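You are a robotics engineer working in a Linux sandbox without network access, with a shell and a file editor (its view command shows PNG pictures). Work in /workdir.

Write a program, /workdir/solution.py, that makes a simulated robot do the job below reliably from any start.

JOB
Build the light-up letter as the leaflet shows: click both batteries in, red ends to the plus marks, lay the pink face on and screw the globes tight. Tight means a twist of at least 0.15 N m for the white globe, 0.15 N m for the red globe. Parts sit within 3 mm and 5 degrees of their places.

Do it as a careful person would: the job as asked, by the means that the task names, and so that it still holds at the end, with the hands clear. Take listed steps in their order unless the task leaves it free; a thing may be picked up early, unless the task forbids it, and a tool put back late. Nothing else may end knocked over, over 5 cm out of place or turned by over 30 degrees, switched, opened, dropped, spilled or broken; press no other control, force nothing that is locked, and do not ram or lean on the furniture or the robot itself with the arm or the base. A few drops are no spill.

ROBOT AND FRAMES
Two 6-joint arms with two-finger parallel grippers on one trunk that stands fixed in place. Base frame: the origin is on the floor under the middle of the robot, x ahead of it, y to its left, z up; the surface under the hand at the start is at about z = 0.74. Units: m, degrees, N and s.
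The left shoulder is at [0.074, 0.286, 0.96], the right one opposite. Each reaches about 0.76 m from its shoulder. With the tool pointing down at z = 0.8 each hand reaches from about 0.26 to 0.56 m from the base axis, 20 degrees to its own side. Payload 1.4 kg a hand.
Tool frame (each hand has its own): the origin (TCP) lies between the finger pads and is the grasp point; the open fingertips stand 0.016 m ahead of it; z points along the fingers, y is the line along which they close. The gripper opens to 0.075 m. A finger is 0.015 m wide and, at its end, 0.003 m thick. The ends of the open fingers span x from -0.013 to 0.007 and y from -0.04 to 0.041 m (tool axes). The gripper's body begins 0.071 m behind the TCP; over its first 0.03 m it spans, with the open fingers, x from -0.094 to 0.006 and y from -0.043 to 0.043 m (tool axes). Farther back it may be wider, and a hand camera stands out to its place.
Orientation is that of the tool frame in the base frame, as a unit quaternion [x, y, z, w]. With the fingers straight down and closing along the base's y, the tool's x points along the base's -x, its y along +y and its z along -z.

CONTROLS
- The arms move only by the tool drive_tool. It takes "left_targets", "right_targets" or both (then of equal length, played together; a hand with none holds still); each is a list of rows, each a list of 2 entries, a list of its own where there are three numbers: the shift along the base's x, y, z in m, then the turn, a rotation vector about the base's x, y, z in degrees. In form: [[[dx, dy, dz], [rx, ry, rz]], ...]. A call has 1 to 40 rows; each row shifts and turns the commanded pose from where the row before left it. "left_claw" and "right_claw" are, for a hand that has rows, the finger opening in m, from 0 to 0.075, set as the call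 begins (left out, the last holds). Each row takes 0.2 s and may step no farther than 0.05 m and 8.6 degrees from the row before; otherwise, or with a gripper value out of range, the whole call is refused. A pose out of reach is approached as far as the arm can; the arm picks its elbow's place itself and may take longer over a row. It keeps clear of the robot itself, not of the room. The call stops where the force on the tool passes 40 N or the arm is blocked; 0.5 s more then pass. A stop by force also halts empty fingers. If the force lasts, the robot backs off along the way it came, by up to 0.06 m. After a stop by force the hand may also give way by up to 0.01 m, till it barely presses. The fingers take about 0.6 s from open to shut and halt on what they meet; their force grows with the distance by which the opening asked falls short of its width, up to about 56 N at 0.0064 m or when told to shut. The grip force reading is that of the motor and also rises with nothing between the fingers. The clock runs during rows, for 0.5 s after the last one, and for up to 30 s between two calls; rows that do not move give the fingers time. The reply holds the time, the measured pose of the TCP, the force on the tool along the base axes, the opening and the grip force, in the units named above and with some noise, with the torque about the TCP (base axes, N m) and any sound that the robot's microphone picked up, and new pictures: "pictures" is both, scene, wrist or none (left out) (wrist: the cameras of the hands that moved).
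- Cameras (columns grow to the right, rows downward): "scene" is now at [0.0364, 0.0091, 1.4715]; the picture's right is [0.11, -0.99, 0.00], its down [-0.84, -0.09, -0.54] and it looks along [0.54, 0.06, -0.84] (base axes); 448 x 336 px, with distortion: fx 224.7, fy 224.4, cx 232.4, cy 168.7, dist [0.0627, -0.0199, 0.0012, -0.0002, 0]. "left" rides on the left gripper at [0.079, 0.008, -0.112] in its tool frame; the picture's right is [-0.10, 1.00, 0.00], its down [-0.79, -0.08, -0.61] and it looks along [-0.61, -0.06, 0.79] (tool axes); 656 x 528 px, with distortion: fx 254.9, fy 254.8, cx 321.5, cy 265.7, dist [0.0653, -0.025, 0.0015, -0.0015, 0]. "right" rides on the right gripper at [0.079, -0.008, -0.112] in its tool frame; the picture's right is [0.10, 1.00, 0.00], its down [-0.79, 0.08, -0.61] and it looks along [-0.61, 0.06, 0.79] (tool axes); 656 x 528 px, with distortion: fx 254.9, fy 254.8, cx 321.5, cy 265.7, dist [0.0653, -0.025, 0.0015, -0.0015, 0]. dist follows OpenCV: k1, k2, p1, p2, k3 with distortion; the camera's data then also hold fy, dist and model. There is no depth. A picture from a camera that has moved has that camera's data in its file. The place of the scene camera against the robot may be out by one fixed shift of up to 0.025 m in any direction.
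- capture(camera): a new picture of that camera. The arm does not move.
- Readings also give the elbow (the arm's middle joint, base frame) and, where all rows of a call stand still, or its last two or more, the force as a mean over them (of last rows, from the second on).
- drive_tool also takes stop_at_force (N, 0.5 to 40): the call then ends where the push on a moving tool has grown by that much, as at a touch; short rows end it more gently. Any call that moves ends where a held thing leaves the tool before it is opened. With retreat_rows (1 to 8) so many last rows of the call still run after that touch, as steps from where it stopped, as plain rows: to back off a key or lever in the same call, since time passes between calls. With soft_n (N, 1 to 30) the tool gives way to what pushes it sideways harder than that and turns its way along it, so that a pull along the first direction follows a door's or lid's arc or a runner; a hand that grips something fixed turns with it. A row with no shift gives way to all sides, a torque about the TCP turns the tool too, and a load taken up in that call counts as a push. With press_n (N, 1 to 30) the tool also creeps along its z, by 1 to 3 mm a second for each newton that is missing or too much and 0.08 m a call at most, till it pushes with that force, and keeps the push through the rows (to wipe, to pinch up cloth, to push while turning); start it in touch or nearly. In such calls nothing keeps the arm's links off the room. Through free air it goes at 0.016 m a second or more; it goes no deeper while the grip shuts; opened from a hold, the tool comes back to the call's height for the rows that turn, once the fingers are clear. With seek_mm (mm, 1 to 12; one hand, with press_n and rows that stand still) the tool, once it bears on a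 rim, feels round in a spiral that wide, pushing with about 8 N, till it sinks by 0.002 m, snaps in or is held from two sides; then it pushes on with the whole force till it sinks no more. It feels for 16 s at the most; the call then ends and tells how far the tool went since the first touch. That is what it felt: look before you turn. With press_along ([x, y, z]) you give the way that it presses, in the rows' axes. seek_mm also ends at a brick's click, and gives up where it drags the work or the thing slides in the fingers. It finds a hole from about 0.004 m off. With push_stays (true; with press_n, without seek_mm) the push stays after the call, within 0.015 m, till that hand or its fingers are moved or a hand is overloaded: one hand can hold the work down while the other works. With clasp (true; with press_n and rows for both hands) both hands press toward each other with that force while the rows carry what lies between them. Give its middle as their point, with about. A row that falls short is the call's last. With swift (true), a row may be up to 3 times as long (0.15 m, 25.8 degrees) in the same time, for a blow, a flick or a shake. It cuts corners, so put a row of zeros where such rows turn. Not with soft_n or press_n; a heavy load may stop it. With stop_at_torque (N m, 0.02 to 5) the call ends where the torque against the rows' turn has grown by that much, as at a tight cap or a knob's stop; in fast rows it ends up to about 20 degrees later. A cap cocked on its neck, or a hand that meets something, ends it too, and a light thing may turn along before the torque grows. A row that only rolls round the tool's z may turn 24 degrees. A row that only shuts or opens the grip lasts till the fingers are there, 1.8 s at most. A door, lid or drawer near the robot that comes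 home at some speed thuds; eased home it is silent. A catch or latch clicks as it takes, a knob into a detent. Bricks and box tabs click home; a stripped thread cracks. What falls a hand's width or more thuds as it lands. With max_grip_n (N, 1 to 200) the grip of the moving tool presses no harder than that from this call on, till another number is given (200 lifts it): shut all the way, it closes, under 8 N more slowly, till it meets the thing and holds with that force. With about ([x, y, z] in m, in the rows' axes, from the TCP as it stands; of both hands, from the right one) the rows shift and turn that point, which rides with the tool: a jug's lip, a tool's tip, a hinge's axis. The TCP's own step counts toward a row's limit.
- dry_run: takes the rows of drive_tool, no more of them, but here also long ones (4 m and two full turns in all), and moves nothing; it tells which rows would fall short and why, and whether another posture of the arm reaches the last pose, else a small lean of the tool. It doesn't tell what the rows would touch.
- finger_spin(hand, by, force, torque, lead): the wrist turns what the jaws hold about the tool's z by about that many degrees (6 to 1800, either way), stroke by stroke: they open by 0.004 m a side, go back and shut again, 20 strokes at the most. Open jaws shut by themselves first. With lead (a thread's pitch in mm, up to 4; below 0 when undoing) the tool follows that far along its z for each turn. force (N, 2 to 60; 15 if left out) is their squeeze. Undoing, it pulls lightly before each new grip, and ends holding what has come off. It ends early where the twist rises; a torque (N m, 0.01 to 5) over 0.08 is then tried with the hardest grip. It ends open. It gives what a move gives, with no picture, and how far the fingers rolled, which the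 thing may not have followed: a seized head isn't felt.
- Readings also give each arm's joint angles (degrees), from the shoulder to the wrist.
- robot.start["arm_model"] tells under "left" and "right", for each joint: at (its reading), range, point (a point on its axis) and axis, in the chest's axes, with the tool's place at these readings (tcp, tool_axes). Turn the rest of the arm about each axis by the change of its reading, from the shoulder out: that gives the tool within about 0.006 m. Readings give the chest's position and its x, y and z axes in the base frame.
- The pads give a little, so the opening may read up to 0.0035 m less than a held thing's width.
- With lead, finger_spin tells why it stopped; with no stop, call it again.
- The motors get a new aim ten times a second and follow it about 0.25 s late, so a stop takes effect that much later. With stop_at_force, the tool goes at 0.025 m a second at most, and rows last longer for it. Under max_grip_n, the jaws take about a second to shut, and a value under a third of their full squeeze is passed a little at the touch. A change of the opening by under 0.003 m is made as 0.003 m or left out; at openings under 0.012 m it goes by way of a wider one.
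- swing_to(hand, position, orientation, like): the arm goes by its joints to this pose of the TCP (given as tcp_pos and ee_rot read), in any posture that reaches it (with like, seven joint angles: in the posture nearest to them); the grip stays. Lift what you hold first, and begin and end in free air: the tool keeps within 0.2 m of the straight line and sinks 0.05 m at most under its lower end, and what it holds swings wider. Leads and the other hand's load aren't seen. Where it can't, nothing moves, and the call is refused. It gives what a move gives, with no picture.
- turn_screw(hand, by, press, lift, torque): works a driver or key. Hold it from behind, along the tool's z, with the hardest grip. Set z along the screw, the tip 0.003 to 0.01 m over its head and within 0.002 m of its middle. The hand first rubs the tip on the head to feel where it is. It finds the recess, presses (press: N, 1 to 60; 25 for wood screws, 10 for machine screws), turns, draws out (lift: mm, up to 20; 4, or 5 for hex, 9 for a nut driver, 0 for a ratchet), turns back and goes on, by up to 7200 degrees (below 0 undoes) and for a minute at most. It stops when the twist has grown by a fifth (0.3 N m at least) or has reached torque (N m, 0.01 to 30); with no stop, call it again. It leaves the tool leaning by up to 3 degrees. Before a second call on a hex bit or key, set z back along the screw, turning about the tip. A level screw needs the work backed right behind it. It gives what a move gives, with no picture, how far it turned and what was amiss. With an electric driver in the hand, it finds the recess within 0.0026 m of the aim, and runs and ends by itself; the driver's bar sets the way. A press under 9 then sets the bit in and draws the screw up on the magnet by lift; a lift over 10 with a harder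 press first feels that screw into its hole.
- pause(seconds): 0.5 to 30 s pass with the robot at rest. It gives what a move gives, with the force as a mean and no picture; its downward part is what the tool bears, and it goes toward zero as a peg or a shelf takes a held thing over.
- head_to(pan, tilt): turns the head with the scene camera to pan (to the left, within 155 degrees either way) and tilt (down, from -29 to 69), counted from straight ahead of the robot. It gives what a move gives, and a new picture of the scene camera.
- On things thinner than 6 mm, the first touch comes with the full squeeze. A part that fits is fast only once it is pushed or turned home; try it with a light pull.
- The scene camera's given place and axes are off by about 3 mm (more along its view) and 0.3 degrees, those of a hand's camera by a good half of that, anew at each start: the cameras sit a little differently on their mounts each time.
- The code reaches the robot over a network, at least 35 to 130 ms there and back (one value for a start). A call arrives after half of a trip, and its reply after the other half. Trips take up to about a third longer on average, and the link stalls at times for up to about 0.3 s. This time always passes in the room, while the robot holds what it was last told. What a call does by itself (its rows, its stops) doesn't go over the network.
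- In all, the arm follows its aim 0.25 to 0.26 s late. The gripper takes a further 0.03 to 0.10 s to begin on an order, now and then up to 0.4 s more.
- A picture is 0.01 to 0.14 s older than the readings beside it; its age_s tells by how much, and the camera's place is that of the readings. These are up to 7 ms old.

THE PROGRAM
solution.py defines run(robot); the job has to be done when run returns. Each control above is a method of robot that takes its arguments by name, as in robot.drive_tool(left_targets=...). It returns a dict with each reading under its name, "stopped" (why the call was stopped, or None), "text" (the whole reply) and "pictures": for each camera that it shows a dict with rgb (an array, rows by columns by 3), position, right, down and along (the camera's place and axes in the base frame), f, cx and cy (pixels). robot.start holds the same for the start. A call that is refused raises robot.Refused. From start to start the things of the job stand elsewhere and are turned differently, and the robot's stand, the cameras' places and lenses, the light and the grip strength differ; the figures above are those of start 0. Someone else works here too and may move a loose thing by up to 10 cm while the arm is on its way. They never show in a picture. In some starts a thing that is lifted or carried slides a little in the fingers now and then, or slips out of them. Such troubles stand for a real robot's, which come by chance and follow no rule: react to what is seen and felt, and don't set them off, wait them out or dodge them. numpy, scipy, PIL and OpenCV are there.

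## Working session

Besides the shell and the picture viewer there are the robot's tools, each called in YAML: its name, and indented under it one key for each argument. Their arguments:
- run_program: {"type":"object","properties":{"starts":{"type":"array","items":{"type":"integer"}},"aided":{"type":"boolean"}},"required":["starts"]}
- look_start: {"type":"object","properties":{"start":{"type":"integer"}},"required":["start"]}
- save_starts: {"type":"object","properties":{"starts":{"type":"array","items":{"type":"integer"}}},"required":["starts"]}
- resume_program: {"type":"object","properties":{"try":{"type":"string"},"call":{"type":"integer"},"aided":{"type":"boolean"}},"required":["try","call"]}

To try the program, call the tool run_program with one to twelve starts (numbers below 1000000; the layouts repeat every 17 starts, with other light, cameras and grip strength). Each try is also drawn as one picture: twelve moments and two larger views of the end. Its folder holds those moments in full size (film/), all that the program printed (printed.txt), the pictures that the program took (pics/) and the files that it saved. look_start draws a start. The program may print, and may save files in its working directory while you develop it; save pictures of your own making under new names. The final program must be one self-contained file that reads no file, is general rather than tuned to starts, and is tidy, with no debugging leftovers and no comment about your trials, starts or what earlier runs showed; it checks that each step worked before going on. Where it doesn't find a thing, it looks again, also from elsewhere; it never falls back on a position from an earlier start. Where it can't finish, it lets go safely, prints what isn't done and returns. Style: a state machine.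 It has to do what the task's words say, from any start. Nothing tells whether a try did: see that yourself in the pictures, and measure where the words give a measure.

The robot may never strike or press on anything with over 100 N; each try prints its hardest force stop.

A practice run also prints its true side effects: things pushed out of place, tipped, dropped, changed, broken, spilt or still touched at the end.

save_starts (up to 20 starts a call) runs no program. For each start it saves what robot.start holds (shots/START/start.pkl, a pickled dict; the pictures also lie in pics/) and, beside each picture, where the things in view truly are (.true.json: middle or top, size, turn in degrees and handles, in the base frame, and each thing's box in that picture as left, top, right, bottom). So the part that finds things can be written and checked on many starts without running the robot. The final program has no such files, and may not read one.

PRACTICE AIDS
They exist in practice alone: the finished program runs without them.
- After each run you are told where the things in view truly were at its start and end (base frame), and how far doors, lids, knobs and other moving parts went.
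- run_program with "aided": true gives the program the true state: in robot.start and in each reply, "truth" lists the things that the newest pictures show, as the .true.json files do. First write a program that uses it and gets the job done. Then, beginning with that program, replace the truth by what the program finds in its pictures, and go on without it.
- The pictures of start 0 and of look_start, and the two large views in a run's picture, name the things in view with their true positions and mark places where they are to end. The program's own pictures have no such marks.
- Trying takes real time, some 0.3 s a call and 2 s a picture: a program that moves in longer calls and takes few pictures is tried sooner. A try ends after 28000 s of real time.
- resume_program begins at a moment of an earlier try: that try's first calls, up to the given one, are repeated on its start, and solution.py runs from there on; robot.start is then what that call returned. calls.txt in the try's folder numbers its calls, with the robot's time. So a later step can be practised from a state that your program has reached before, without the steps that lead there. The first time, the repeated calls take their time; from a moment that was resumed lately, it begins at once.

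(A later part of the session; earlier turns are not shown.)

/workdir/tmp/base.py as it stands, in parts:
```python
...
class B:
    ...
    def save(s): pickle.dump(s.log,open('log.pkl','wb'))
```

run_program:
  starts: [0]
  aided: true

```text
start 0: the program ran to its end; ended at 35 s after 19 calls; force stops 0; side effects: none; picture: runs/003_start0/film.png
truly, at the start (base frame, m): marquee letter face middle [0.496, 0.265, 0.763], turned 0.0 degrees; battery middle [0.412, -0.155, 0.76], turned 0.0 degrees; battery middle [0.412, -0.21, 0.76], turned 0.0 degrees; white globe middle [0.512, -0.155, 0.768], turned -90.0 degrees; red globe middle [0.512, -0.295, 0.768], turned -90.0 degrees; white globe middle [0.512, -0.225, 0.768], turned -90.0 degrees; red globe middle [0.582, -0.19, 0.768], turned -90.0 degrees; white globe middle [0.582, -0.26, 0.768], turned -90.0 degrees; marquee letter shell middle [0.496, 0.01, 0.773], turned 0.0 degrees; marquee letter work board middle [0.497, 0.01, 0.75], turned -90.0 degrees
truly, at the end (base frame, m): marquee letter face middle [0.496, 0.265, 0.763], turned 0.0 degrees; battery middle [0.412, -0.155, 0.76], turned 0.0 degrees; battery middle [0.412, -0.21, 0.76], turned 0.0 degrees; white globe middle [0.512, -0.155, 0.768], turned -90.0 degrees; red globe middle [0.512, -0.295, 0.768], turned -90.0 degrees; white globe middle [0.512, -0.225, 0.768], turned -90.0 degrees; red globe middle [0.582, -0.19, 0.768], turned -90.0 degrees; white globe middle [0.582, -0.26, 0.768], turned -90.0 degrees; marquee letter work board middle [0.497, 0.01, 0.75], turned -90.0 degrees; marquee letter shell middle [0.496, 0.01, 0.773], turned 0.0 degrees; lanyard peg middle [0.48, 0.727, 0.772], turned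 -90.0 degrees
] w 0.075 0.1 J [33.1, 58.7, 0.0, 50.3, 25.8, 115.0, 23.0] None
6  left t 12.2 cmd [0.62 0.12 0.88] err mm [ 0.   2.8 -3.6] deg [0.2 0.2 0.6] F [1.6, -0.9, -0.1] M [0.03, -0.02, 0.04] w 0.075 0.0 J [21.2, 43.7, 0.0, 79.5, 9.2, 106.6, 14.3] None
7  left t 14.6 cmd [0.5   0.265 0.88 ] err mm [0.1 1.  2.7] deg [ 0.2 -0.7  0.1] F [-2.7, -0.3, 0.0] M [0.03, -0.02, 0.06] w 0.075 0.2 J [4.1, 52.8, 0.0, 50.1, 76.4, 90.2, 4.2] None
8  left t 16.2 cmd [0.42  0.265 0.82 ] err mm [-2.5  2.7 -0.1] deg [0.1 0.3 0. ] F [1.8, 0.3, -1.3] M [0.03, 0.03, 0.0] w 0.075 0.0 J [4.7, 36.7, 0.0, 93.3, 50.3, 90.2, 4.7] None
9  left t 18.2 cmd [0.35 0.35 0.95] err mm [ 0.2 -0.3 -3.2] deg [0.5 0.1 0.1] F [0.3, -0.2, -0.5] M [0.04, -0.01, 0.0] w 0.075 0.1 J [-8.3, 14.8, 0.0, 95.4, 69.8, 90.4, -8.2] None
10  right t 20.5 cmd [ 0.5  -0.22  0.85] err mm [ 1.3 -0.1  2.1] deg [ 0.3 -0.6  0.1] F [-2.6, -1.1, 0.5] M [0.03, -0.03, 0.02] w 0.075 0.1 J [9.3, 55.4, 0.0, 52.2, 71.7, 89.8, 9.2] None
11  right t 22.1 cmd [ 0.42 -0.18  0.8 ] err mm [-1.4 -1.2 -3.4] deg [0.1 0.9 0.1] F [2.1, 0.8, 0.3] M [0.01, 0.03, 0.02] w 0.075 0.0 J [16.3, 43.0, 0.0, 88.5, 49.4, 89.7, 16.2] None
12  right t 23.5 cmd [ 0.42 -0.18  0.88] err mm [ 0.4 -0.5 -2.6] deg [0.2 0.5 0.1] F [0.0, -0.4, -0.7] M [0.02, -0.06, 0.0] w 0.075 0.0 J [16.3, 36.6, 0.0, 79.7, 64.1, 89.7, 16.2] None
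13  right t 24.9 cmd [0.5  0.   0.88] err mm [ -6.8 -58.4   3. ] deg [ 3.6 -5.8  0.1] F [-8.5, -4.1, -2.0] M [0.26, -0.46, 0.0] w 0.075 0.0 J [26.7, 65.3, 0.0, 25.7, 82.1, 89.5, 26.6] None
14  right t 25.7 cmd [ 0.58 -0.03  0.83] err mm [-77.6 -29.2  31.1] deg [ 3.4 -6.4  0.2] F [-2.5, -1.0, -2.3] M [0.24, -0.52, 0.02] w 0.075 0.2 J [26.3, 67.4, 0.0, 26.5, 78.9, 89.8, 26.1] None
15  right t 27.1 cmd [ 0.52 -0.03  0.83] err mm [-110.   -47.9   27.4] deg [-1.4  2.9  0.1] F [9.5, 4.3, -0.6] M [-0.05, 0.13, 0.04] w 0.075 0.0 J [29.4, 48.2, 0.0, 64.9, 70.2, 89.8, 29.2] None
16  right t 28.7 cmd [0.44 0.   0.83] err mm [-104.1  -42.    44.1] deg [ 0.6 -0.2  0.2] F [3.1, 3.0, 0.8] M [0.02, 0.08, -0.02] w 0.075 0.1 J [38.8, 33.4, 0.0, 85.4, 60.7, 89.7, 38.6] None
17  right t 31.9 cmd [ 0.5  -0.03  0.83] err mm [-106.5  -43.3   43.1] deg [ 0.5  0.1 -0.2] F [2.0, 2.2, 0.6] M [-0.01, 0.01, -0.03] w 0.075 0.0 J [38.2, 39.3, 0.0, 76.0, 64.5, 89.5, -41.7] None
18  right t 35.1 cmd [ 0.35 -0.3   0.97] err mm [-104.2  -42.5   42.3] deg [ 0.  -0.5  0.2] F [0.9, 1.1, 0.7] M [-0.04, -0.05, -0.01] w 0.075 0.1 J [-10.5, -8.4, 0.0, 104.9, 83.0, 89.9, -10.7] None
```

```bash
cd /workdir/runs/003_start0; ls . pics; head -60 printed.txt; cat calls.txt | head -5
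```

```text
.:
calls.txt
film
film.png
log.pkl
pics
printed.txt
solution.py

pics:
000_left.json
000_left.png
000_right.json
000_right.png
000_scene.json
000_scene.png
001_left.json
001_left.png
001_scene.json
001_scene.png
003_left.json
003_left.png
004_left.json
004_left.png
006_left.json
006_left.png
007_left.json
007_left.png
008_left.json
008_left.png
009_left.json
009_left.png
009_scene.json
009_scene.png
010_left.json
010_left.png
012_right.json
012_right.png
012_scene.json
012_scene.png
013_right.json
013_right.png
015_right.json
015_right.png
016_right.json
016_right.png
018_right.json
018_right.png
019_right.json
019_right.png
020_right.json
020_right.png
022_right.json
022_right.png
022_scene.json
022_scene.png
['Refused', '__class__', '__delattr__', '__dict__', '__dir__', '__doc__', '__eq__', '__firstlineno__', '__format__', '__ge__', '__getattr__', '__getattribute__', '__getstate__', '__gt__', '__hash__', '__init__', '__init_subclass__', '__le__', '__lt__', '__module__', '__ne__', '__new__', '__reduce__', '__reduce_ex__', '__repr__', '__setattr__', '__sizeof__', '__static_attributes__', '__str__', '__subclasshook__', '__weakref__', '_answer', '_n', 'start']
0  left t 2.0 cmd [0.33 0.2  0.97] err mm [ 0.3  1.2 -0.6] deg [0.7 0.1 0. ] F [-0.6, -0.8, -0.5] M [0.06, -0.04, 0.0] w 0.075 0.0 J [17.8, 12.8, 0.0, 92.8, 74.7, 90.6, 17.8] None
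time_s: 2.0
left_tcp_pos: [0.3303, 0.2012, 0.9694]
left_ee_rot: [0.0, 1.0, 0.006, -0.001]
left_wrist_force: [-0.6, -0.8, -0.5]
left_mean force: [-0.71, 0.14, -1.17]
left_moment: [0.06, -0.04, 0.0]
left_width: 0.075
left_gripper_force: 0.0
left_joint angles: [17.8, 12.8, 0.0, 92.8, 74.7, 90.6, 17.8]
left_elbow: [0.135, 0.2759, 1.2171]
right_tcp_pos: [0.3636, -0.2156, 0.9695]
right_ee_rot: [0.001, 1.0, 0.004, 0.004]
right_wrist_force: [-0.7, -0.2, 0.2]
right_mean force: [0.21, -0.13, -0.02]
right_moment: [-0.01, -0.05, 0.02]
right_width: 0.075
right_gripper_force: 0.1
right_joint angles: [13.5, 18.4, 0.0, 85.4, 75.7, 89.7, 13.6]
right_elbow: [0.161, -0.276, 1.21]
left joints allow a turn about the tool's z of: [140.0, -100.0]
chest position: [-0.0001, 0.0001, 0.96]
chest axes: [[1.0, 0.0, 0.0], [0.0, 1.0, 0.0], [0.0, 0.0, 1.0]]
head pan, tilt: [6.3, 57.4]
dict_keys(['stopped', 'text', 'time_s', 'left_tcp_pos', 'left_ee_rot', 'left_wrist_force', 'left_mean force', 'left_moment', 'left_width', 'left_gripper_force', 'left_joint angles', 'left_elbow', 'right_tcp_pos', 'right_ee_rot', 'right_wrist_force', 'right_mean force', 'right_moment', 'right_width', 'right_gripper_force', 'right_joint angles', 'right_elbow', "left joints allow a turn about the tool's z of", 'chest position', 'chest axes', 'head pan, tilt', 'truth', 'pictures'])
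1  right t 3.8 cmd [ 0.33 -0.35  0.97] err mm [ 0.4 -0.2 -0.8] deg [ 0.   0.5 -0.1] F [4.3, -0.9, 1.6] M [0.02, 0.06, -0.03] w 0.075 0.2 J [-9.1, 10.6, 0.0, 95.5, 74.4, 90.0, -9.0] None
2  left t 6.2 cmd [0.5  0.06 0.95] err mm [-0.6 -2.1  2.1] deg [-0.5 -0.1  0.2] F [-0.1, -0.8, -1.0] M [-0.04, 0.04, 0.0] w 0.075 0.0 J [35.4, 22.3, 0.0, 94.9, 18.5, 116.2, 24.9] None
3  left t 7.8 cmd [0.6  0.08 0.95] err mm [-0.3  0.1  4. ] deg [-0.2 -0.7  0.5] F [-2.2, 1.0, -0.9] M [-0.01, -0.04, -0.02] w 0.075 0.1 J [26.6, 38.7, 0.0, 70.2, 23.6, 110.5, 18.1] None
4  left t 9.2 cmd [0.6  0.   0.95] err mm [ 0.8 -0.3  2.6] deg [-0.4 -0.4 -0.3] F [-3.4, 2.3, -0.3] M [0.03, 0.04, -0.02] w 0.075 0.1 J [34.1, 52.2, 0.0, 46.4, 36.1, 115.2, 23.4] None
5  left t 10.6 cmd [0.62 0.   0.88] err mm [-0.3  0.1  1.4] deg [-0.1 -0.3  0.3] F [0.8, -1.3, 0.6] M [0.0, 0.01, 0.02] w 0.075 0.1 J [33.1, 58.7, 0.0, 50.3, 25.8, 115.0, 23.0] None
6  left t 12.2 cmd [0.62 0.12 0.88] err mm [ 0.   2.8 -3.6] deg [0.2 0.2 0.6] F [1.6, -0.9, -0.1] M [0.03, -0.02, 0.04] w 0.075 0.0 J [21.2, 43.7, 0.0, 79.5, 9.2, 106.6, 14.3] None
7  left t 14.6 cmd [0.5   0.265 0.88 ] err mm [0.1 1.  2.7] deg [ 0.2 -0.7  0.1] F [-2.7, -0.3, 0.0] M [0.03, -0.02, 0.06] w 0.075 0.2 J [4.1, 52.8, 0.0, 50.1, 76.4, 90.2, 4.2] None
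8  left t 16.2 cmd [0.42  0.265 0.82 ] err mm [-2.5  2.7 -0.1] deg [0.1 0.3 0. ] F [1.8, 0.3, -1.3] M [0.03, 0.03, 0.0] w 0.075 0.0 J [4.7, 36.7, 0.0, 93.3, 50.3, 90.2, 4.7] None
9  left t 18.2 cmd [0.35 0.35 0.95] err mm [ 0.2 -0.3 -3.2] deg [0.5 0.1 0.1] F [0.3, -0.2, -0.5] M [0.04, -0.01, 0.0] w 0.075 0.1 J [-8.3, 14.8, 0.0, 95.4, 69.8, 90.4, -8.2] None
10  right t 20.5 cmd [ 0.5  -0.22  0.85] err mm [ 1.3 -0.1  2.1] deg [ 0.3 -0.6  0.1] F [-2.6, -1.1, 0.5] M [0.03, -0.03, 0.02] w 0.075 0.1 J [9.3, 55.4, 0.0, 52.2, 71.7, 89.8, 9.2] None
11  right t 22.1 cmd [ 0.42 -0.18  0.8 ] err mm [-1.4 -1.2 -3.4] deg [0.1 0.9 0.1] F [2.1, 0.8, 0.3] M [0.01, 0.03, 0.02] w 0.075 0.0 J [16.3, 43.0, 0.0, 88.5, 49.4, 89.7, 16.2] None
12  right t 23.5 cmd [ 0.42 -0.18  0.88] err mm [ 0.4 -0.5 -2.6] deg [0.2 0.5 0.1] F [0.0, -0.4, -0.7] M [0.02, -0.06, 0.0] w 0.075 0.0 J [16.3, 36.6, 0.0, 79.7, 64.1, 89.7, 16.2] None
13  right t 24.9 cmd [0.5  0.   0.88] err mm [ -6.8 -58.4   3. ] deg [ 3.6 -5.8  0.1] F [-8.5, -4.1, -2.0] M [0.26, -0.46, 0.0] w 0.075 0.0 J [26.7, 65.3, 0.0, 25.7, 82.1, 89.5, 26.6] None
14  right t 25.7 cmd [ 0.58 -0.03  0.83] err mm [-77.6 -29.2  31.1] deg [ 3.4 -6.4  0.2] F [-2.5, -1.0, -2.3] M [0.24, -0.52, 0.02] w 0.075 0.2 J [26.3, 67.4, 0.0, 26.5, 78.9, 89.8, 26.1] None
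15  right t 27.1 cmd [ 0.52 -0.03  0.83] err mm [-110.   -47.9   27.4] deg [-1.4  2.9  0.1] F [9.5, 4.3, -0.6] M [-0.05, 0.13, 0.04] w 0.075 0.0 J [29.4, 48.2, 0.0, 64.9, 70.2, 89.8, 29.2] None
16  right t 28.7 cmd [0.44 0.   0.83] err mm [-104.1  -42.    44.1] deg [ 0.6 -0.2  0.2] F [3.1, 3.0, 0.8] M [0.02, 0.08, -0.02] w 0.075 0.1 J [38.8, 33.4, 0.0, 85.4, 60.7, 89.7, 38.6] None
17  right t 31.9 cmd [ 0.5  -0.03  0.83] err mm [-106.5  -43.3   43.1] deg [ 0.5  0.1 -0.2] F [2.0, 2.2, 0.6] M [-0.01, 0.01, -0.03] w 0.075 0.0 J [38.2, 39.3, 0.0, 76.0, 64.5, 89.5, -41.7] None
18  right t 35.1 cmd [ 0.35 -0.3   0.97] err mm [-104.2  -42.5   42.3] deg [ 0.  -0.5  0.2] F [0.9, 1.1, 0.7] M [-0.04, -0.05, -0.01] w 0.075 0.1 J [-10.5, -8.4, 0.0, 104.9, 83.0, 89.9, -10.7] None
1 2.0 s drive_tool
2 3.8 s drive_tool
3 6.2 s drive_tool
4 7.8 s drive_tool
5 9.2 s drive_tool
```

View /workdir/runs/003_start0/film.png

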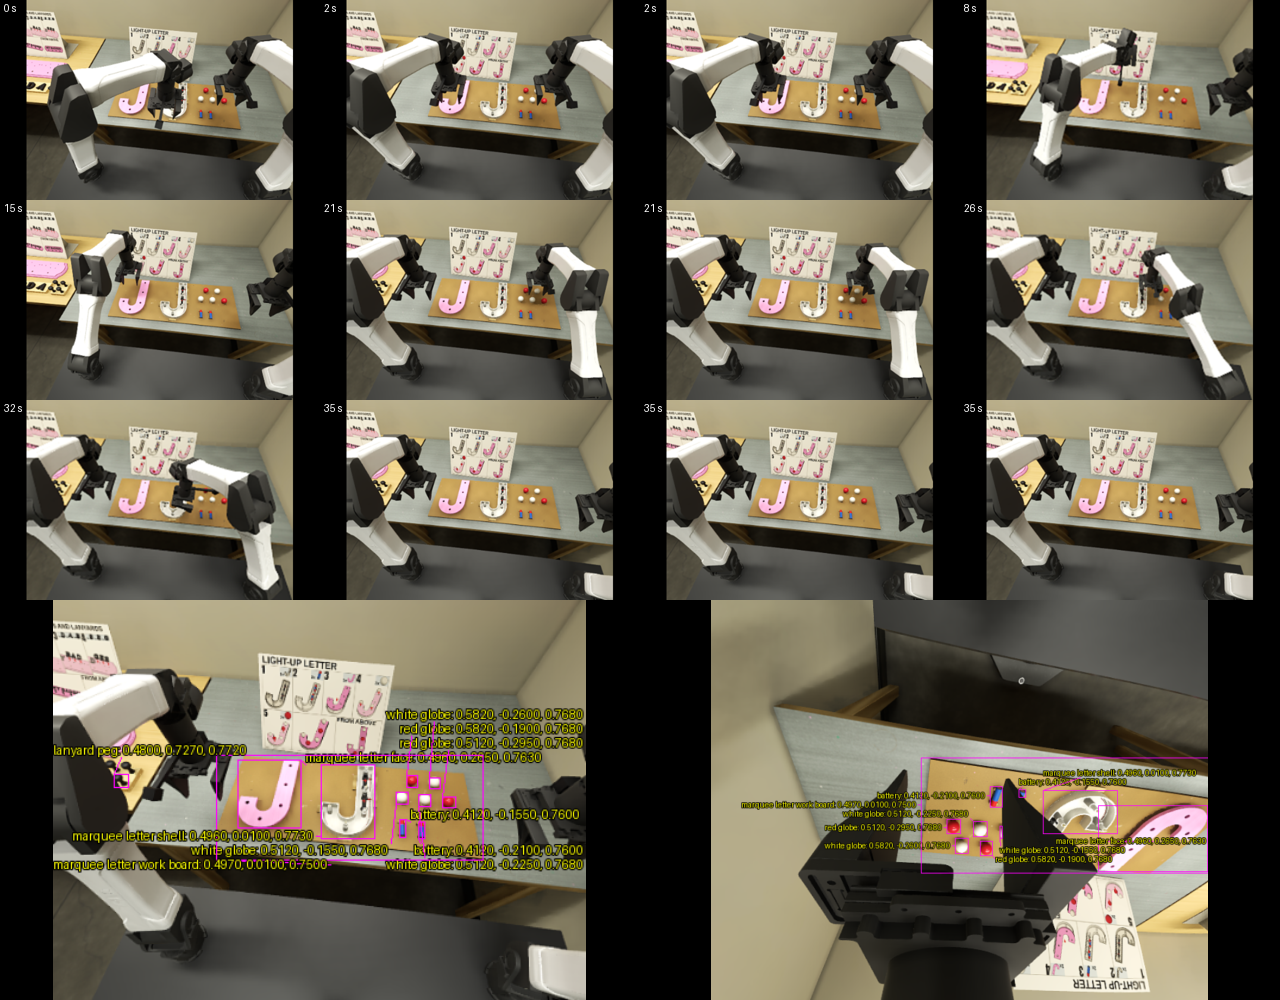

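```bash
cd /workdir; cat > tmp/mm.py <<'E'
import sys,cv2,numpy as np
# usage: mm.py out cols scale rot files...
out,cols,sc,rot=sys.argv[1],int(sys.argv[2]),float(sys.argv[3]),int(sys.argv[4])
ims=[]
for f in sys.argv[5:]:
    im=cv2.imread(f)
    if rot and 'scene' not in f: im=im[::-1,::-1].copy()
    if im.shape[:2]!=(528,656): im=cv2.resize(im,(656,528))
    im=cv2.resize(im,None,fx=sc,fy=sc,interpolation=cv2.INTER_CUBIC if sc>1 else cv2.INTER_AREA)
    cv2.putText(im,f.split('/')[-1][:-4],(5,18),0,0.55,(0,255,0),2)
    ims.append(im)
while len(ims)%cols: ims.append(np.zeros_like(ims[0]))
cv2.imwrite(out,np.vstack([np.hstack(ims[i:i+cols]) for i in range(0,len(ims),cols)]))
E
P=runs/003_start0/pics; python3 tmp/mm.py tmp/a.png 2 1.0 1 $P/004_left.png $P/006_left.png $P/007_left.png $P/008_left.png
```

```text
(no output)
```

View /workdir/tmp/a.png

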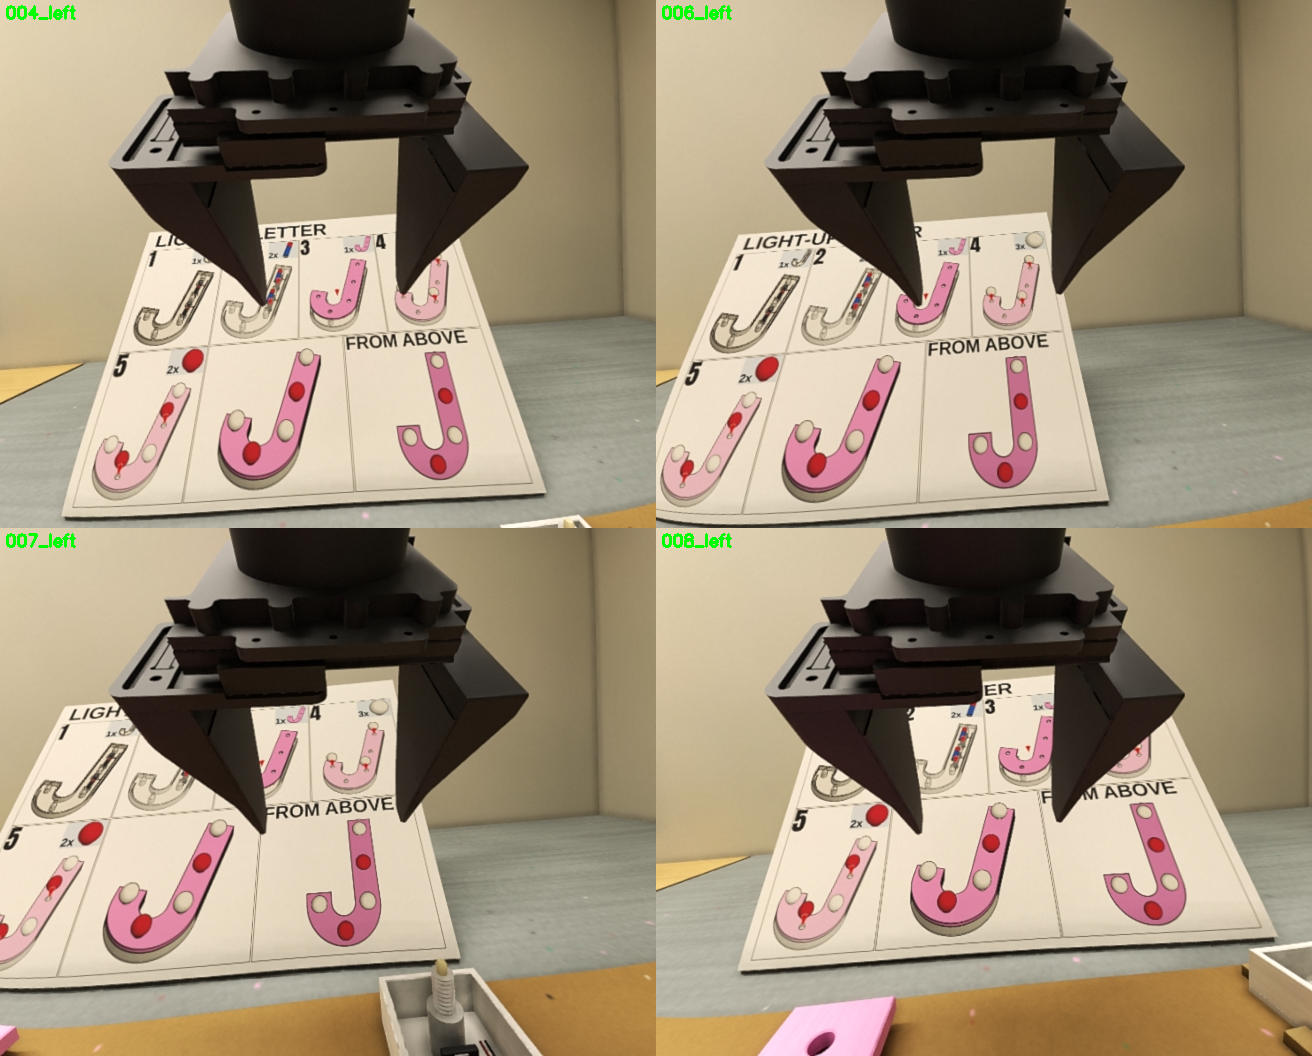

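```bash
cd /workdir; P=runs/003_start0/pics; python3 tmp/mm.py tmp/a.png 2 1.0 1 $P/009_left.png $P/010_left.png $P/012_right.png $P/013_right.png;  python3 tmp/mm.py tmp/b.png 2 1.0 1 $P/015_right.png $P/016_right.png $P/018_right.png $P/020_right.png
```

```text
(no output)
```

View /workdir/tmp/a.png

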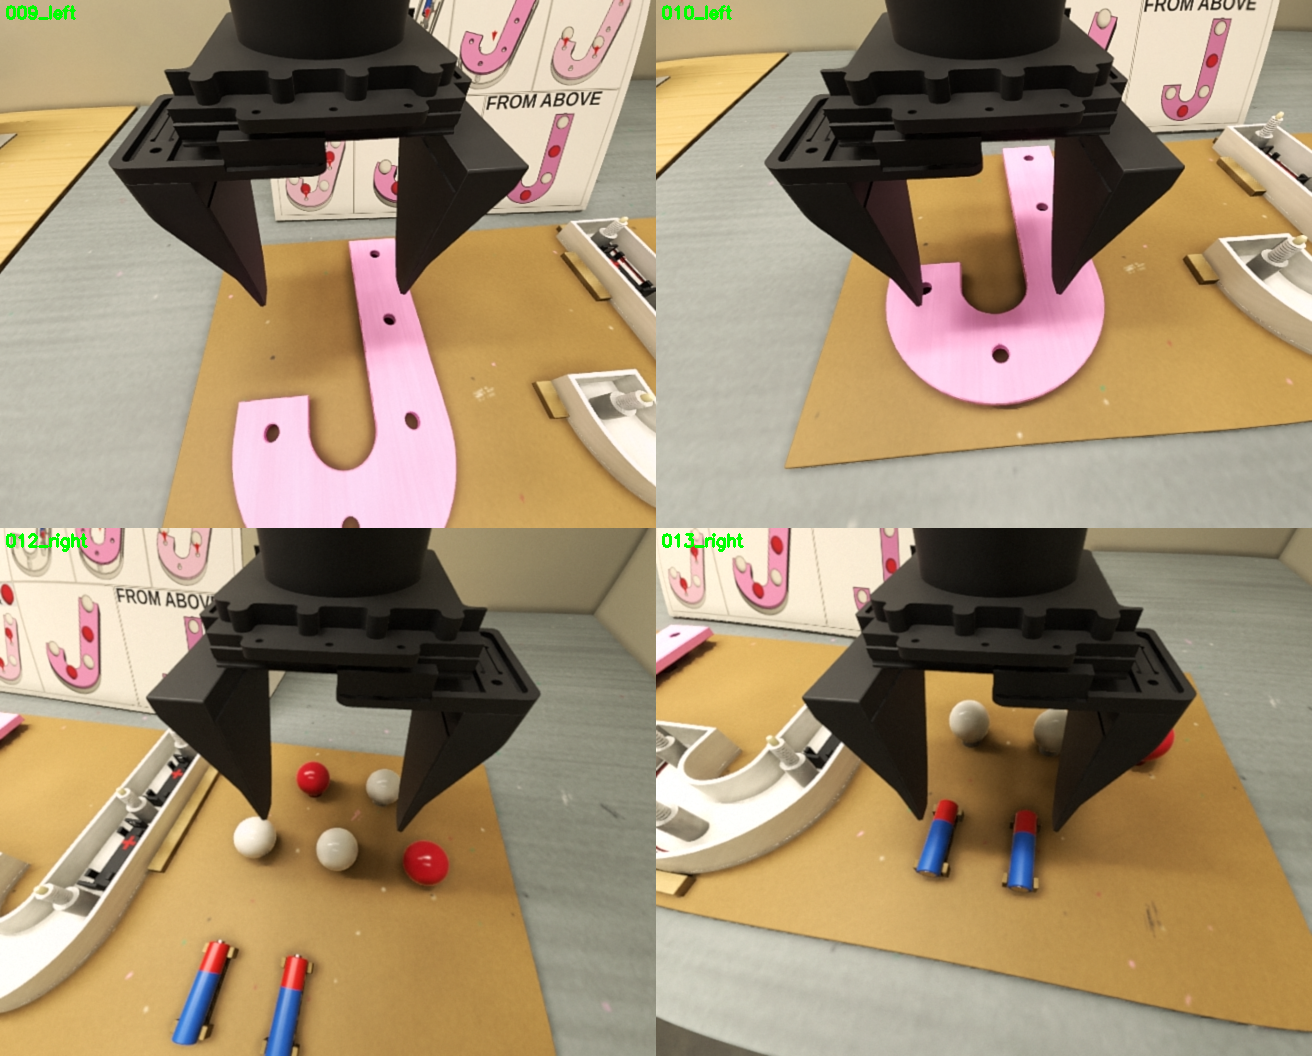

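View /workdir/tmp/b.png

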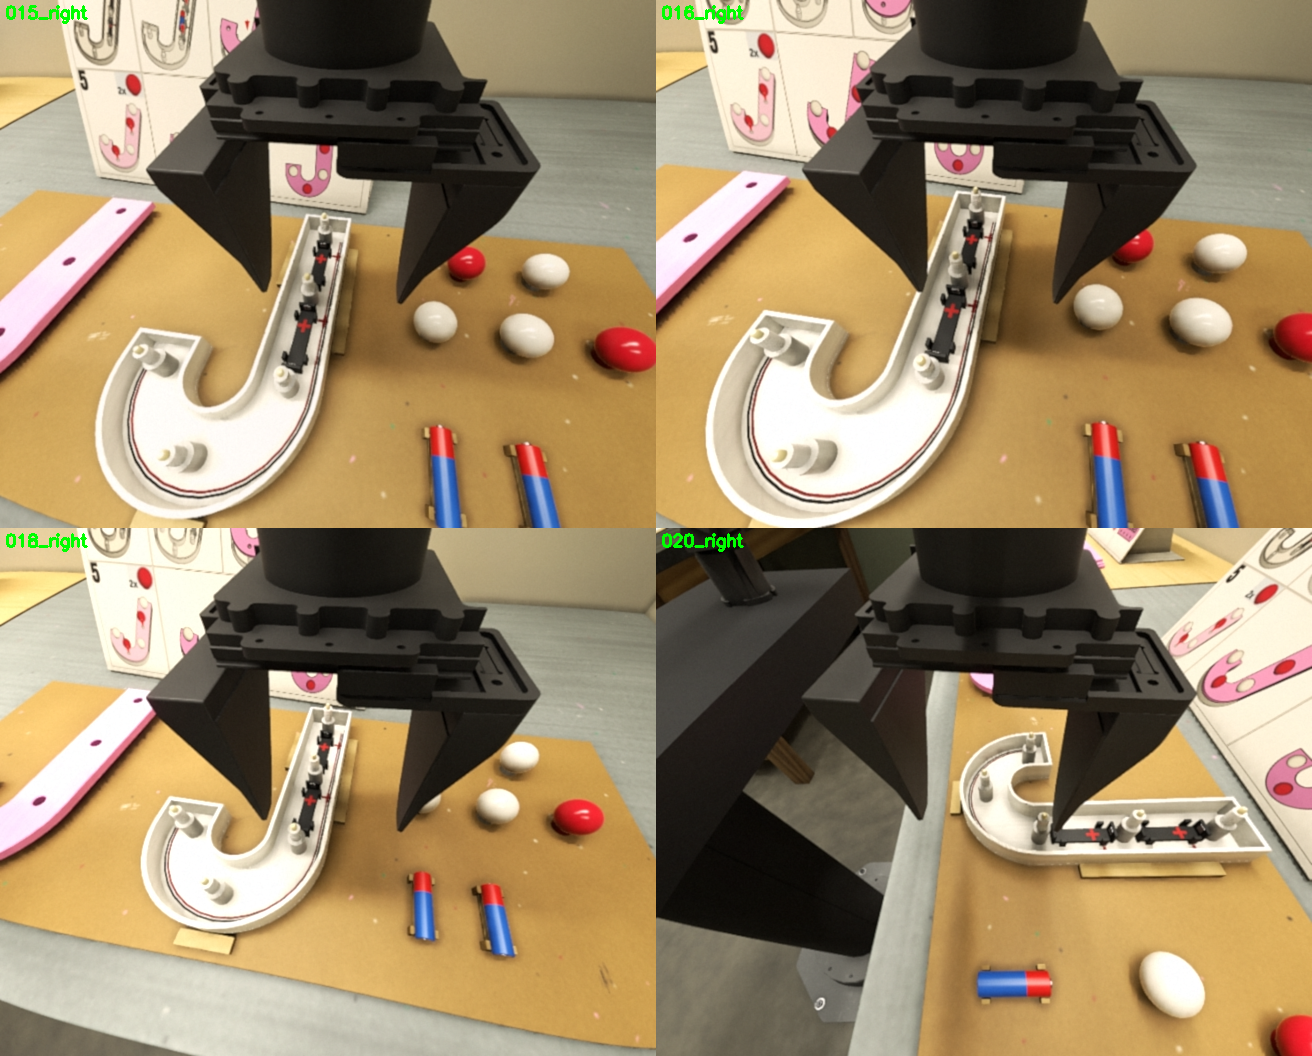

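```bash
cd /workdir; cat > tmp/kin.py <<'E'
import numpy as np, pickle
from scipy.spatial.transform import Rotation as Rot
np.set_printoptions(precision=4,suppress=True,linewidth=200)
DOWN=np.diag([-1.,1.,-1.])
def RZ(a): return Rot.from_euler('z',a,degrees=True).as_matrix()
def RY(a): return Rot.from_euler('y',a,degrees=True).as_matrix()
def RX(a): return Rot.from_euler('x',a,degrees=True).as_matrix()
J=[0,1,3,4,5,6]
class Arm:
    def __init__(s,start,h):
        m=start['arm_model'][h]; c=np.array(start['chest position'])
        s.at=np.array(m['at'])[J]; s.rng=np.array(m['range'])[J]; s.pt=np.array(m['point'])[J]+c; s.ax=np.array(m['axis'])[J]
        s.ax/=np.linalg.norm(s.ax,axis=1)[:,None]
        s.tcp=np.array(m['tcp'])+c; s.R=Rot.from_matrix(np.array(m['tool_axes']).T).as_matrix()
    def fk(s,q,full=False):
        R=np.eye(3); t=np.zeros(3); P=[];A=[]
        for i in range(6):
            p=R@s.pt[i]+t; a=R@s.ax[i]; P.append(p);A.append(a)
            Q=Rot.from_rotvec(a*np.radians(q[i]-s.at[i])).as_matrix()
            R=Q@R; t=Q@(t-p)+p
        p=R@s.tcp+t
        if full:
            P=np.array(P);A=np.array(A)
            return p,R@s.R,np.vstack([np.cross(A,p-P).T,A.T]),P,A
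        return p,R@s.R
    def ik(s,p,R,q0=None):
        if q0 is None:
            q0=np.array([0,40,70,60,90,0.])
        q=np.array(q0,float)
        for it in range(100):
            a,Q,Jm,_,_=s.fk(q,True)
            e=np.r_[p-a,Rot.from_matrix(R@Q.T).as_rotvec()*0.3]; Jm=Jm*np.r_[1,1,1,.3,.3,.3][:,None]
            if np.linalg.norm(e)<1e-5: break
            d=np.degrees(np.linalg.solve(Jm.T@Jm+1e-5*np.eye(6),Jm.T@e))
            d*=min(1,15/np.abs(d).max()); q=np.clip(q+d,s.rng[:,0],s.rng[:,1]); q[2]=max(q[2],15)
        return q,np.linalg.norm(e)
if __name__=='__main__':
    st=pickle.load(open('shots/0/start.pkl','rb'))
    A={h:Arm(st,h) for h in('left','right')}
    for r in pickle.load(open('runs/003_start0/log.pkl','rb')):
        h=r['hand']; p,R=A[h].fk(np.array(r[h+'_joint angles'])[J])
        print(h,(p-r[h+'_tcp_pos'])*1e3,Rot.from_matrix(R@Rot.from_quat(r[h+'_ee_rot']).as_matrix().T).as_rotvec(degrees=True))
    for r in [0.40,0.45,0.48,0.5,0.52,0.54,0.57,0.6,0.63]:
        for t in [0,10,20,30,40]:
            q,e=A['right'].ik(np.array([0.06+r,-0.3,0.80]),RY(-t)@DOWN)
            print(r,t,q.round(0)[1:4] if e<1e-3 else '---------------',end=' | ')
        print()
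E
python3 tmp/kin.py
```

```text
left [-0.287  -0.1507 -0.2777] [-0.024  -0.0143 -0.0052]
right [-0.0028  0.0092  0.076 ] [0.0732 0.0293 0.0127]
left [-0.1996 -0.3678  0.0672] [ 0.0304  0.0083 -0.0458]
left [0.0457 0.42   0.1146] [ 0.0071 -0.0732 -0.0354]
left [ 0.2452  0.3656 -0.007 ] [-0.0602 -0.0556  0.0527]
left [0.2161 0.159  0.4416] [-0.0332 -0.0012  0.046 ]
left [-0.1899 -0.1451 -0.4399] [ 0.0215  0.055  -0.0353]
left [ 0.0643 -0.152  -0.229 ] [-0.0791 -0.0273 -0.0174]
left [-0.1114 -0.0637  0.1377] [ 0.1104 -0.0633 -0.0045]
left [ 0.1126  0.244  -0.1098] [-0.0608 -0.0594 -0.0183]
right [-0.0378  0.2011  0.1088] [-0.0371 -0.0932 -0.0154]
right [-0.2871 -0.1892 -0.5014] [-0.0812  0.0235 -0.0178]
right [ 0.2397 -0.2087 -0.177 ] [-0.0557  0.0019 -0.017 ]
right [-0.0168  0.1067 -0.0985] [-0.0154 -0.1022  0.0095]
right [-0.2764  0.1121  0.2381] [-0.0818  0.0419 -0.0222]
right [-0.6648  0.2117 -0.0093] [-0.065   0.1044  0.0786]
right [-0.2387  0.1698  0.3778] [-0.0258  0.0186 -0.0294]
right [-0.2074  0.3836  0.0529] [0.019  0.0248 0.1268]
right [-0.0055  0.1381  0.0619] [ 0.0009 -0.0574 -0.0303]
0.4 0 [47. 80. 53.] | 0.4 10 [38. 95. 37.] | 0.4 20 [ 31. 109.  21.] | 0.4 30 [ 25. 121.   4.] | 0.4 40 [ 22. 132. -14.] | 
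0.45 0 [60. 56. 64.] | 0.45 10 [48. 77. 45.] | 0.45 20 [40. 93. 27.] | 0.45 30 [ 33. 107.  10.] | 0.45 40 [ 30. 119.  -8.] | 
0.48 0 [73. 31. 77.] | 0.48 10 [56. 63. 51.] | 0.48 20 [46. 82. 32.] | 0.48 30 [39. 97. 14.] | 0.48 40 [ 34. 110.  -5.] | 
0.5 0 --------------- | 0.5 10 [62. 51. 57.] | 0.5 20 [50. 74. 36.] | 0.5 30 [43. 91. 17.] | 0.5 40 [ 38. 104.  -2.] | 
0.52 0 --------------- | 0.52 10 [71. 33. 66.] | 0.52 20 [55. 65. 40.] | 0.52 30 [47. 83. 20.] | 0.52 40 [41. 98.  1.] | 
0.54 0 --------------- | 0.54 10 --------------- | 0.54 20 [61. 53. 46.] | 0.54 30 [51. 75. 24.] | 0.54 40 [45. 91.  4.] | 
0.57 0 --------------- | 0.57 10 --------------- | 0.57 20 [78. 19. 62.] | 0.57 30 [59. 61. 31.] | 0.57 40 [51. 80.  9.] | 
0.6 0 --------------- | 0.6 10 --------------- | 0.6 20 --------------- | 0.6 30 [69. 40. 41.] | 0.6 40 [58. 67. 16.] | 
0.63 0 --------------- | 0.63 10 --------------- | 0.63 20 --------------- | 0.63 30 --------------- | 0.63 40 [67. 49. 24.] | 
```

```bash
cd /workdir; (sed '/^if __name__/,$d' tmp/kin.py; cat tmp/base.py) > tmp/head.py; cat tmp/head.py > solution.py; cat >> solution.py <<'E'
def run(robot):
    b=B(robot); A={h:Arm(robot.start,h) for h in('left','right')}
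    def go(h,p,tilt=0,yaw=0,roll=0,pic='wrist'):
        R=RZ(yaw)@RY(-tilt)@DOWN@RZ(roll)
        q,e=A[h].ik(np.array(p),R)
        if e>1e-3 or q[2]<30: print('skip',p,tilt,yaw,q); return
        b.go(h,p,R,pictures=pic,step=0.03,ang=6)
    go('left',[0.3,0.35,0.95],pic='none')
    go('right',[0.3,-0.3,0.95],pic='both')
    go('right',[0.36,-0.02,0.90])
    go('right',[0.38,-0.044,0.83])
    go('right',[0.44,-0.044,0.83],5)
    go('right',[0.30,0.0,0.83])
    go('right',[0.40,-0.044,0.83],0,80)
    go('right',[0.40,0.02,0.83],15,80)
    go('right',[0.40,0.05,0.84],40,80)
    go('right',[0.40,0.0,0.84],50,70)
    go('right',[0.50,0.0,0.84],40,30)
    go('right',[0.50,-0.044,0.84],30,0)
    go('right',[0.45,-0.044,0.84],45,0)
    go('right',[0.38,-0.044,0.88],0,0,pic='none')
    go('right',[0.36,-0.044,0.83],0,-60)
    go('right',[0.36,-0.22,0.82],0,0)
    go('right',[0.42,-0.22,0.83],50,0)
    go('right',[0.30,-0.18,0.80],0,0)
    go('right',[0.28,-0.15,0.81],30,70)
    go('right',[0.3,-0.35,0.95],pic='none')
    go('left',[0.36,0.265,0.90])
    go('left',[0.36,0.265,0.82])
    go('left',[0.36,0.2,0.82],30,-70)
    go('left',[0.40,0.265,0.82],50,0)
    go('left',[0.36,0.05,0.90],0,-70)
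    go('left',[0.40,-0.02,0.84],10,-80)
    go('left',[0.36,0.0,0.84],30,-80)
    go('left',[0.36,0.02,0.84],0,0)
    go('left',[0.3,0.35,0.95],pic='both')
    b.save()
E
```

```text
(no output)
```

run_program:
  starts: [11]
  aided: true

```text
start 11: the program ran to its end; ended at 76 s after 29 calls; force stops 0; side effects: none; picture: runs/004_start11/film.png
truly, at the start (base frame, m): marquee letter face middle [0.346, 0.265, 0.763], turned 0.0 degrees; battery middle [0.262, -0.155, 0.76], turned 0.0 degrees; battery middle [0.262, -0.21, 0.76], turned 0.0 degrees; white globe middle [0.362, -0.155, 0.768], turned -90.0 degrees; red globe middle [0.362, -0.295, 0.768], turned -90.0 degrees; white globe middle [0.362, -0.225, 0.768], turned -90.0 degrees; red globe middle [0.432, -0.19, 0.768], turned -90.0 degrees; white globe middle [0.432, -0.26, 0.768], turned -90.0 degrees; marquee letter shell middle [0.346, 0.01, 0.773], turned 0.0 degrees; marquee letter work board middle [0.347, 0.01, 0.75], turned -90.0 degrees; marquee letter leaflet middle [0.679, 0.08, 0.873], turned -80.0 degrees
truly, at the end (base frame, m): marquee letter face middle [0.346, 0.265, 0.763], turned 0.0 degrees; battery middle [0.262, -0.155, 0.76], turned 0.0 degrees; battery middle [0.262, -0.21, 0.76], turned 0.0 degrees; white globe middle [0.362, -0.155, 0.768], turned -90.0 degrees; red globe middle [0.362, -0.295, 0.768], turned -90.0 degrees; white globe middle [0.362, -0.225, 0.768], turned -90.0 degrees; red globe middle [0.432, -0.19, 0.768], turned -90.0 degrees; white globe middle [0.432, -0.26, 0.768], turned -90.0 degrees; marquee letter shell middle [0.346, 0.01, 0.773], turned 0.0 degrees; marquee letter work board middle [0.347, 0.01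, 0.75], turned -90.0 degrees; lanyard peg middle [0.33, 0.727, 0.772], turned -90.0 degrees; lanyard peg middle [0.38, 0.727, 0.772], turned -90.0 degrees
, 1.4, 0.3] M [0.0, 0.02, 0.01] w 0.075 0.1 J [13.3, 27.2, 0.0, 109.0, 44.2, 90.1, 13.4] None
16  right t 40.2 cmd [ 0.42 -0.22  0.83] err mm [-0.1  0.1  1.7] deg [ 0.4  0.1 -0.2] F [0.0, 0.0, 1.2] M [0.02, 0.02, -0.02] w 0.075 0.1 J [16.9, 9.3, 0.0, 146.6, -24.5, 102.7, 11.5] None
17  right t 43.0 cmd [ 0.3  -0.18  0.8 ] err mm [ 0.9 -0.3  1.4] deg [-0.2 -0.3  0. ] F [0.1, -1.1, 0.0] M [-0.03, 0.01, 0.04] w 0.075 0.1 J [23.0, 21.3, 0.0, 123.0, 35.3, 90.3, 23.0] None
18  right t 46.8 cmd [ 0.28 -0.15  0.81] err mm [-1.3 -1.  -0.1] deg [-0.3  0.4 -0.3] F [1.9, 0.6, -0.5] M [-0.02, 0.05, -0.03] w 0.075 0.0 J [27.7, 1.0, 0.0, 148.1, 8.1, 70.5, -37.9] None
19  right t 50.4 cmd [ 0.3  -0.35  0.95] err mm [-0.4  0.6  0.9] deg [ 0.1 -0.2  0.3] F [-2.0, 0.9, -1.0] M [0.02, -0.02, 0.0] w 0.075 0.1 J [-9.9, 3.6, 0.0, 107.5, 68.7, 89.8, -10.3] None
20  left t 52.2 cmd [0.36  0.265 0.9  ] err mm [-2.7  2.8  1.8] deg [ 0.2  0.2 -0.2] F [-1.2, 0.4, -0.6] M [0.0, 0.04, -0.03] w 0.075 0.0 J [5.5, 17.9, 0.0, 101.7, 60.6, 90.2, 5.3] None
21  left t 53.9 cmd [0.36  0.265 0.82 ] err mm [0.5 3.3 2.8] deg [ 0.2 -0.2 -0.1] F [-0.4, -0.3, 1.2] M [0.01, -0.01, 0.02] w 0.075 0.0 J [5.4, 25.2, 0.0, 111.0, 43.6, 90.2, 5.3] None
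22  left t 57.5 cmd [0.36 0.2  0.82] err mm [ 0.7  1.6 -0.5] deg [0.1 0.5 0.5] F [1.3, 0.1, 0.6] M [0.03, 0.02, 0.02] w 0.075 0.1 J [11.2, 12.4, 0.0, 131.0, 20.1, 64.9, -54.5] None
23  left t 61.1 cmd [0.4   0.265 0.82 ] err mm [0.3 1.4 0.7] deg [ 0.   0.2 -0.1] F [-0.2, -0.2, 1.7] M [0.01, 0.01, -0.02] w 0.075 0.0 J [7.9, 6.9, 0.0, 154.3, -30.8, 95.9, 4.9] None
24  left t 65.2 cmd [0.36 0.05 0.9 ] err mm [1.1 2.2 0.3] deg [-0.3 -0.6  0.4] F [-1.7, 1.0, 0.4] M [-0.01, -0.01, 0.0] w 0.075 0.0 J [42.5, 36.1, 0.0, 75.1, 68.2, 90.3, -27.1] None
25  left t 67.0 cmd [ 0.4  -0.02  0.84] err mm [0.7 2.1 0.7] deg [ 0.1 -0.   0.7] F [1.0, -0.4, 1.1] M [0.07, 0.05, 0.04] w 0.075 0.1 J [44.1, 49.1, 0.0, 65.5, 57.3, 84.4, -34.9] None
26  left t 68.9 cmd [0.36 0.   0.84] err mm [ 0.2  0.7 -2.7] deg [0.4 0.5 0.1] F [0.4, -1.5, 0.8] M [0.03, 0.0, 0.04] w 0.075 0.1 J [41.1, 27.1, 0.0, 106.1, 23.3, 71.8, -34.8] None
27  left t 72.9 cmd [0.36 0.02 0.84] err mm [-0.2 -1.5  0.9] deg [-0.5 -0.2 -0.1] F [-0.1, -0.4, 0.5] M [-0.05, 0.01, -0.03] w 0.075 0.1 J [39.3, 43.1, 0.0, 77.0, 59.5, 89.8, 39.1] None
28  left t 76.3 cmd [0.3  0.35 0.95] err mm [-0.1  1.1 -2. ] deg [0.7 0.2 0.3] F [-0.6, 0.6, -1.0] M [0.05, -0.03, 0.04] w 0.075 0.0 J [-9.9, 4.1, 0.0, 107.7, 68.3, 90.7, -9.5] None
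```

```bash
cd /workdir; P=runs/004_start11/pics; ls $P/*.png | xargs -n1 basename | tr '\n' ' '; F=($(ls $P/*right.png)); python3 tmp/mm.py tmp/a.png 2 1.0 1 ${F[3]} ${F[4]} ${F[6]} ${F[7]};  python3 tmp/mm.py tmp/b.png 2 1.0 1 ${F[8]} ${F[9]} ${F[10]} ${F[15]}
```

```text
000_left.png 000_right.png 000_scene.png 002_right.png 002_scene.png 003_right.png 004_right.png 005_right.png 007_right.png 008_right.png 010_right.png 011_right.png 012_right.png 014_right.png 015_right.png 016_right.png 019_right.png 021_right.png 022_right.png 024_right.png 025_right.png 028_left.png 030_left.png 031_left.png 033_left.png 034_left.png 036_left.png 037_left.png 038_left.png 040_left.png 040_scene.png 
```

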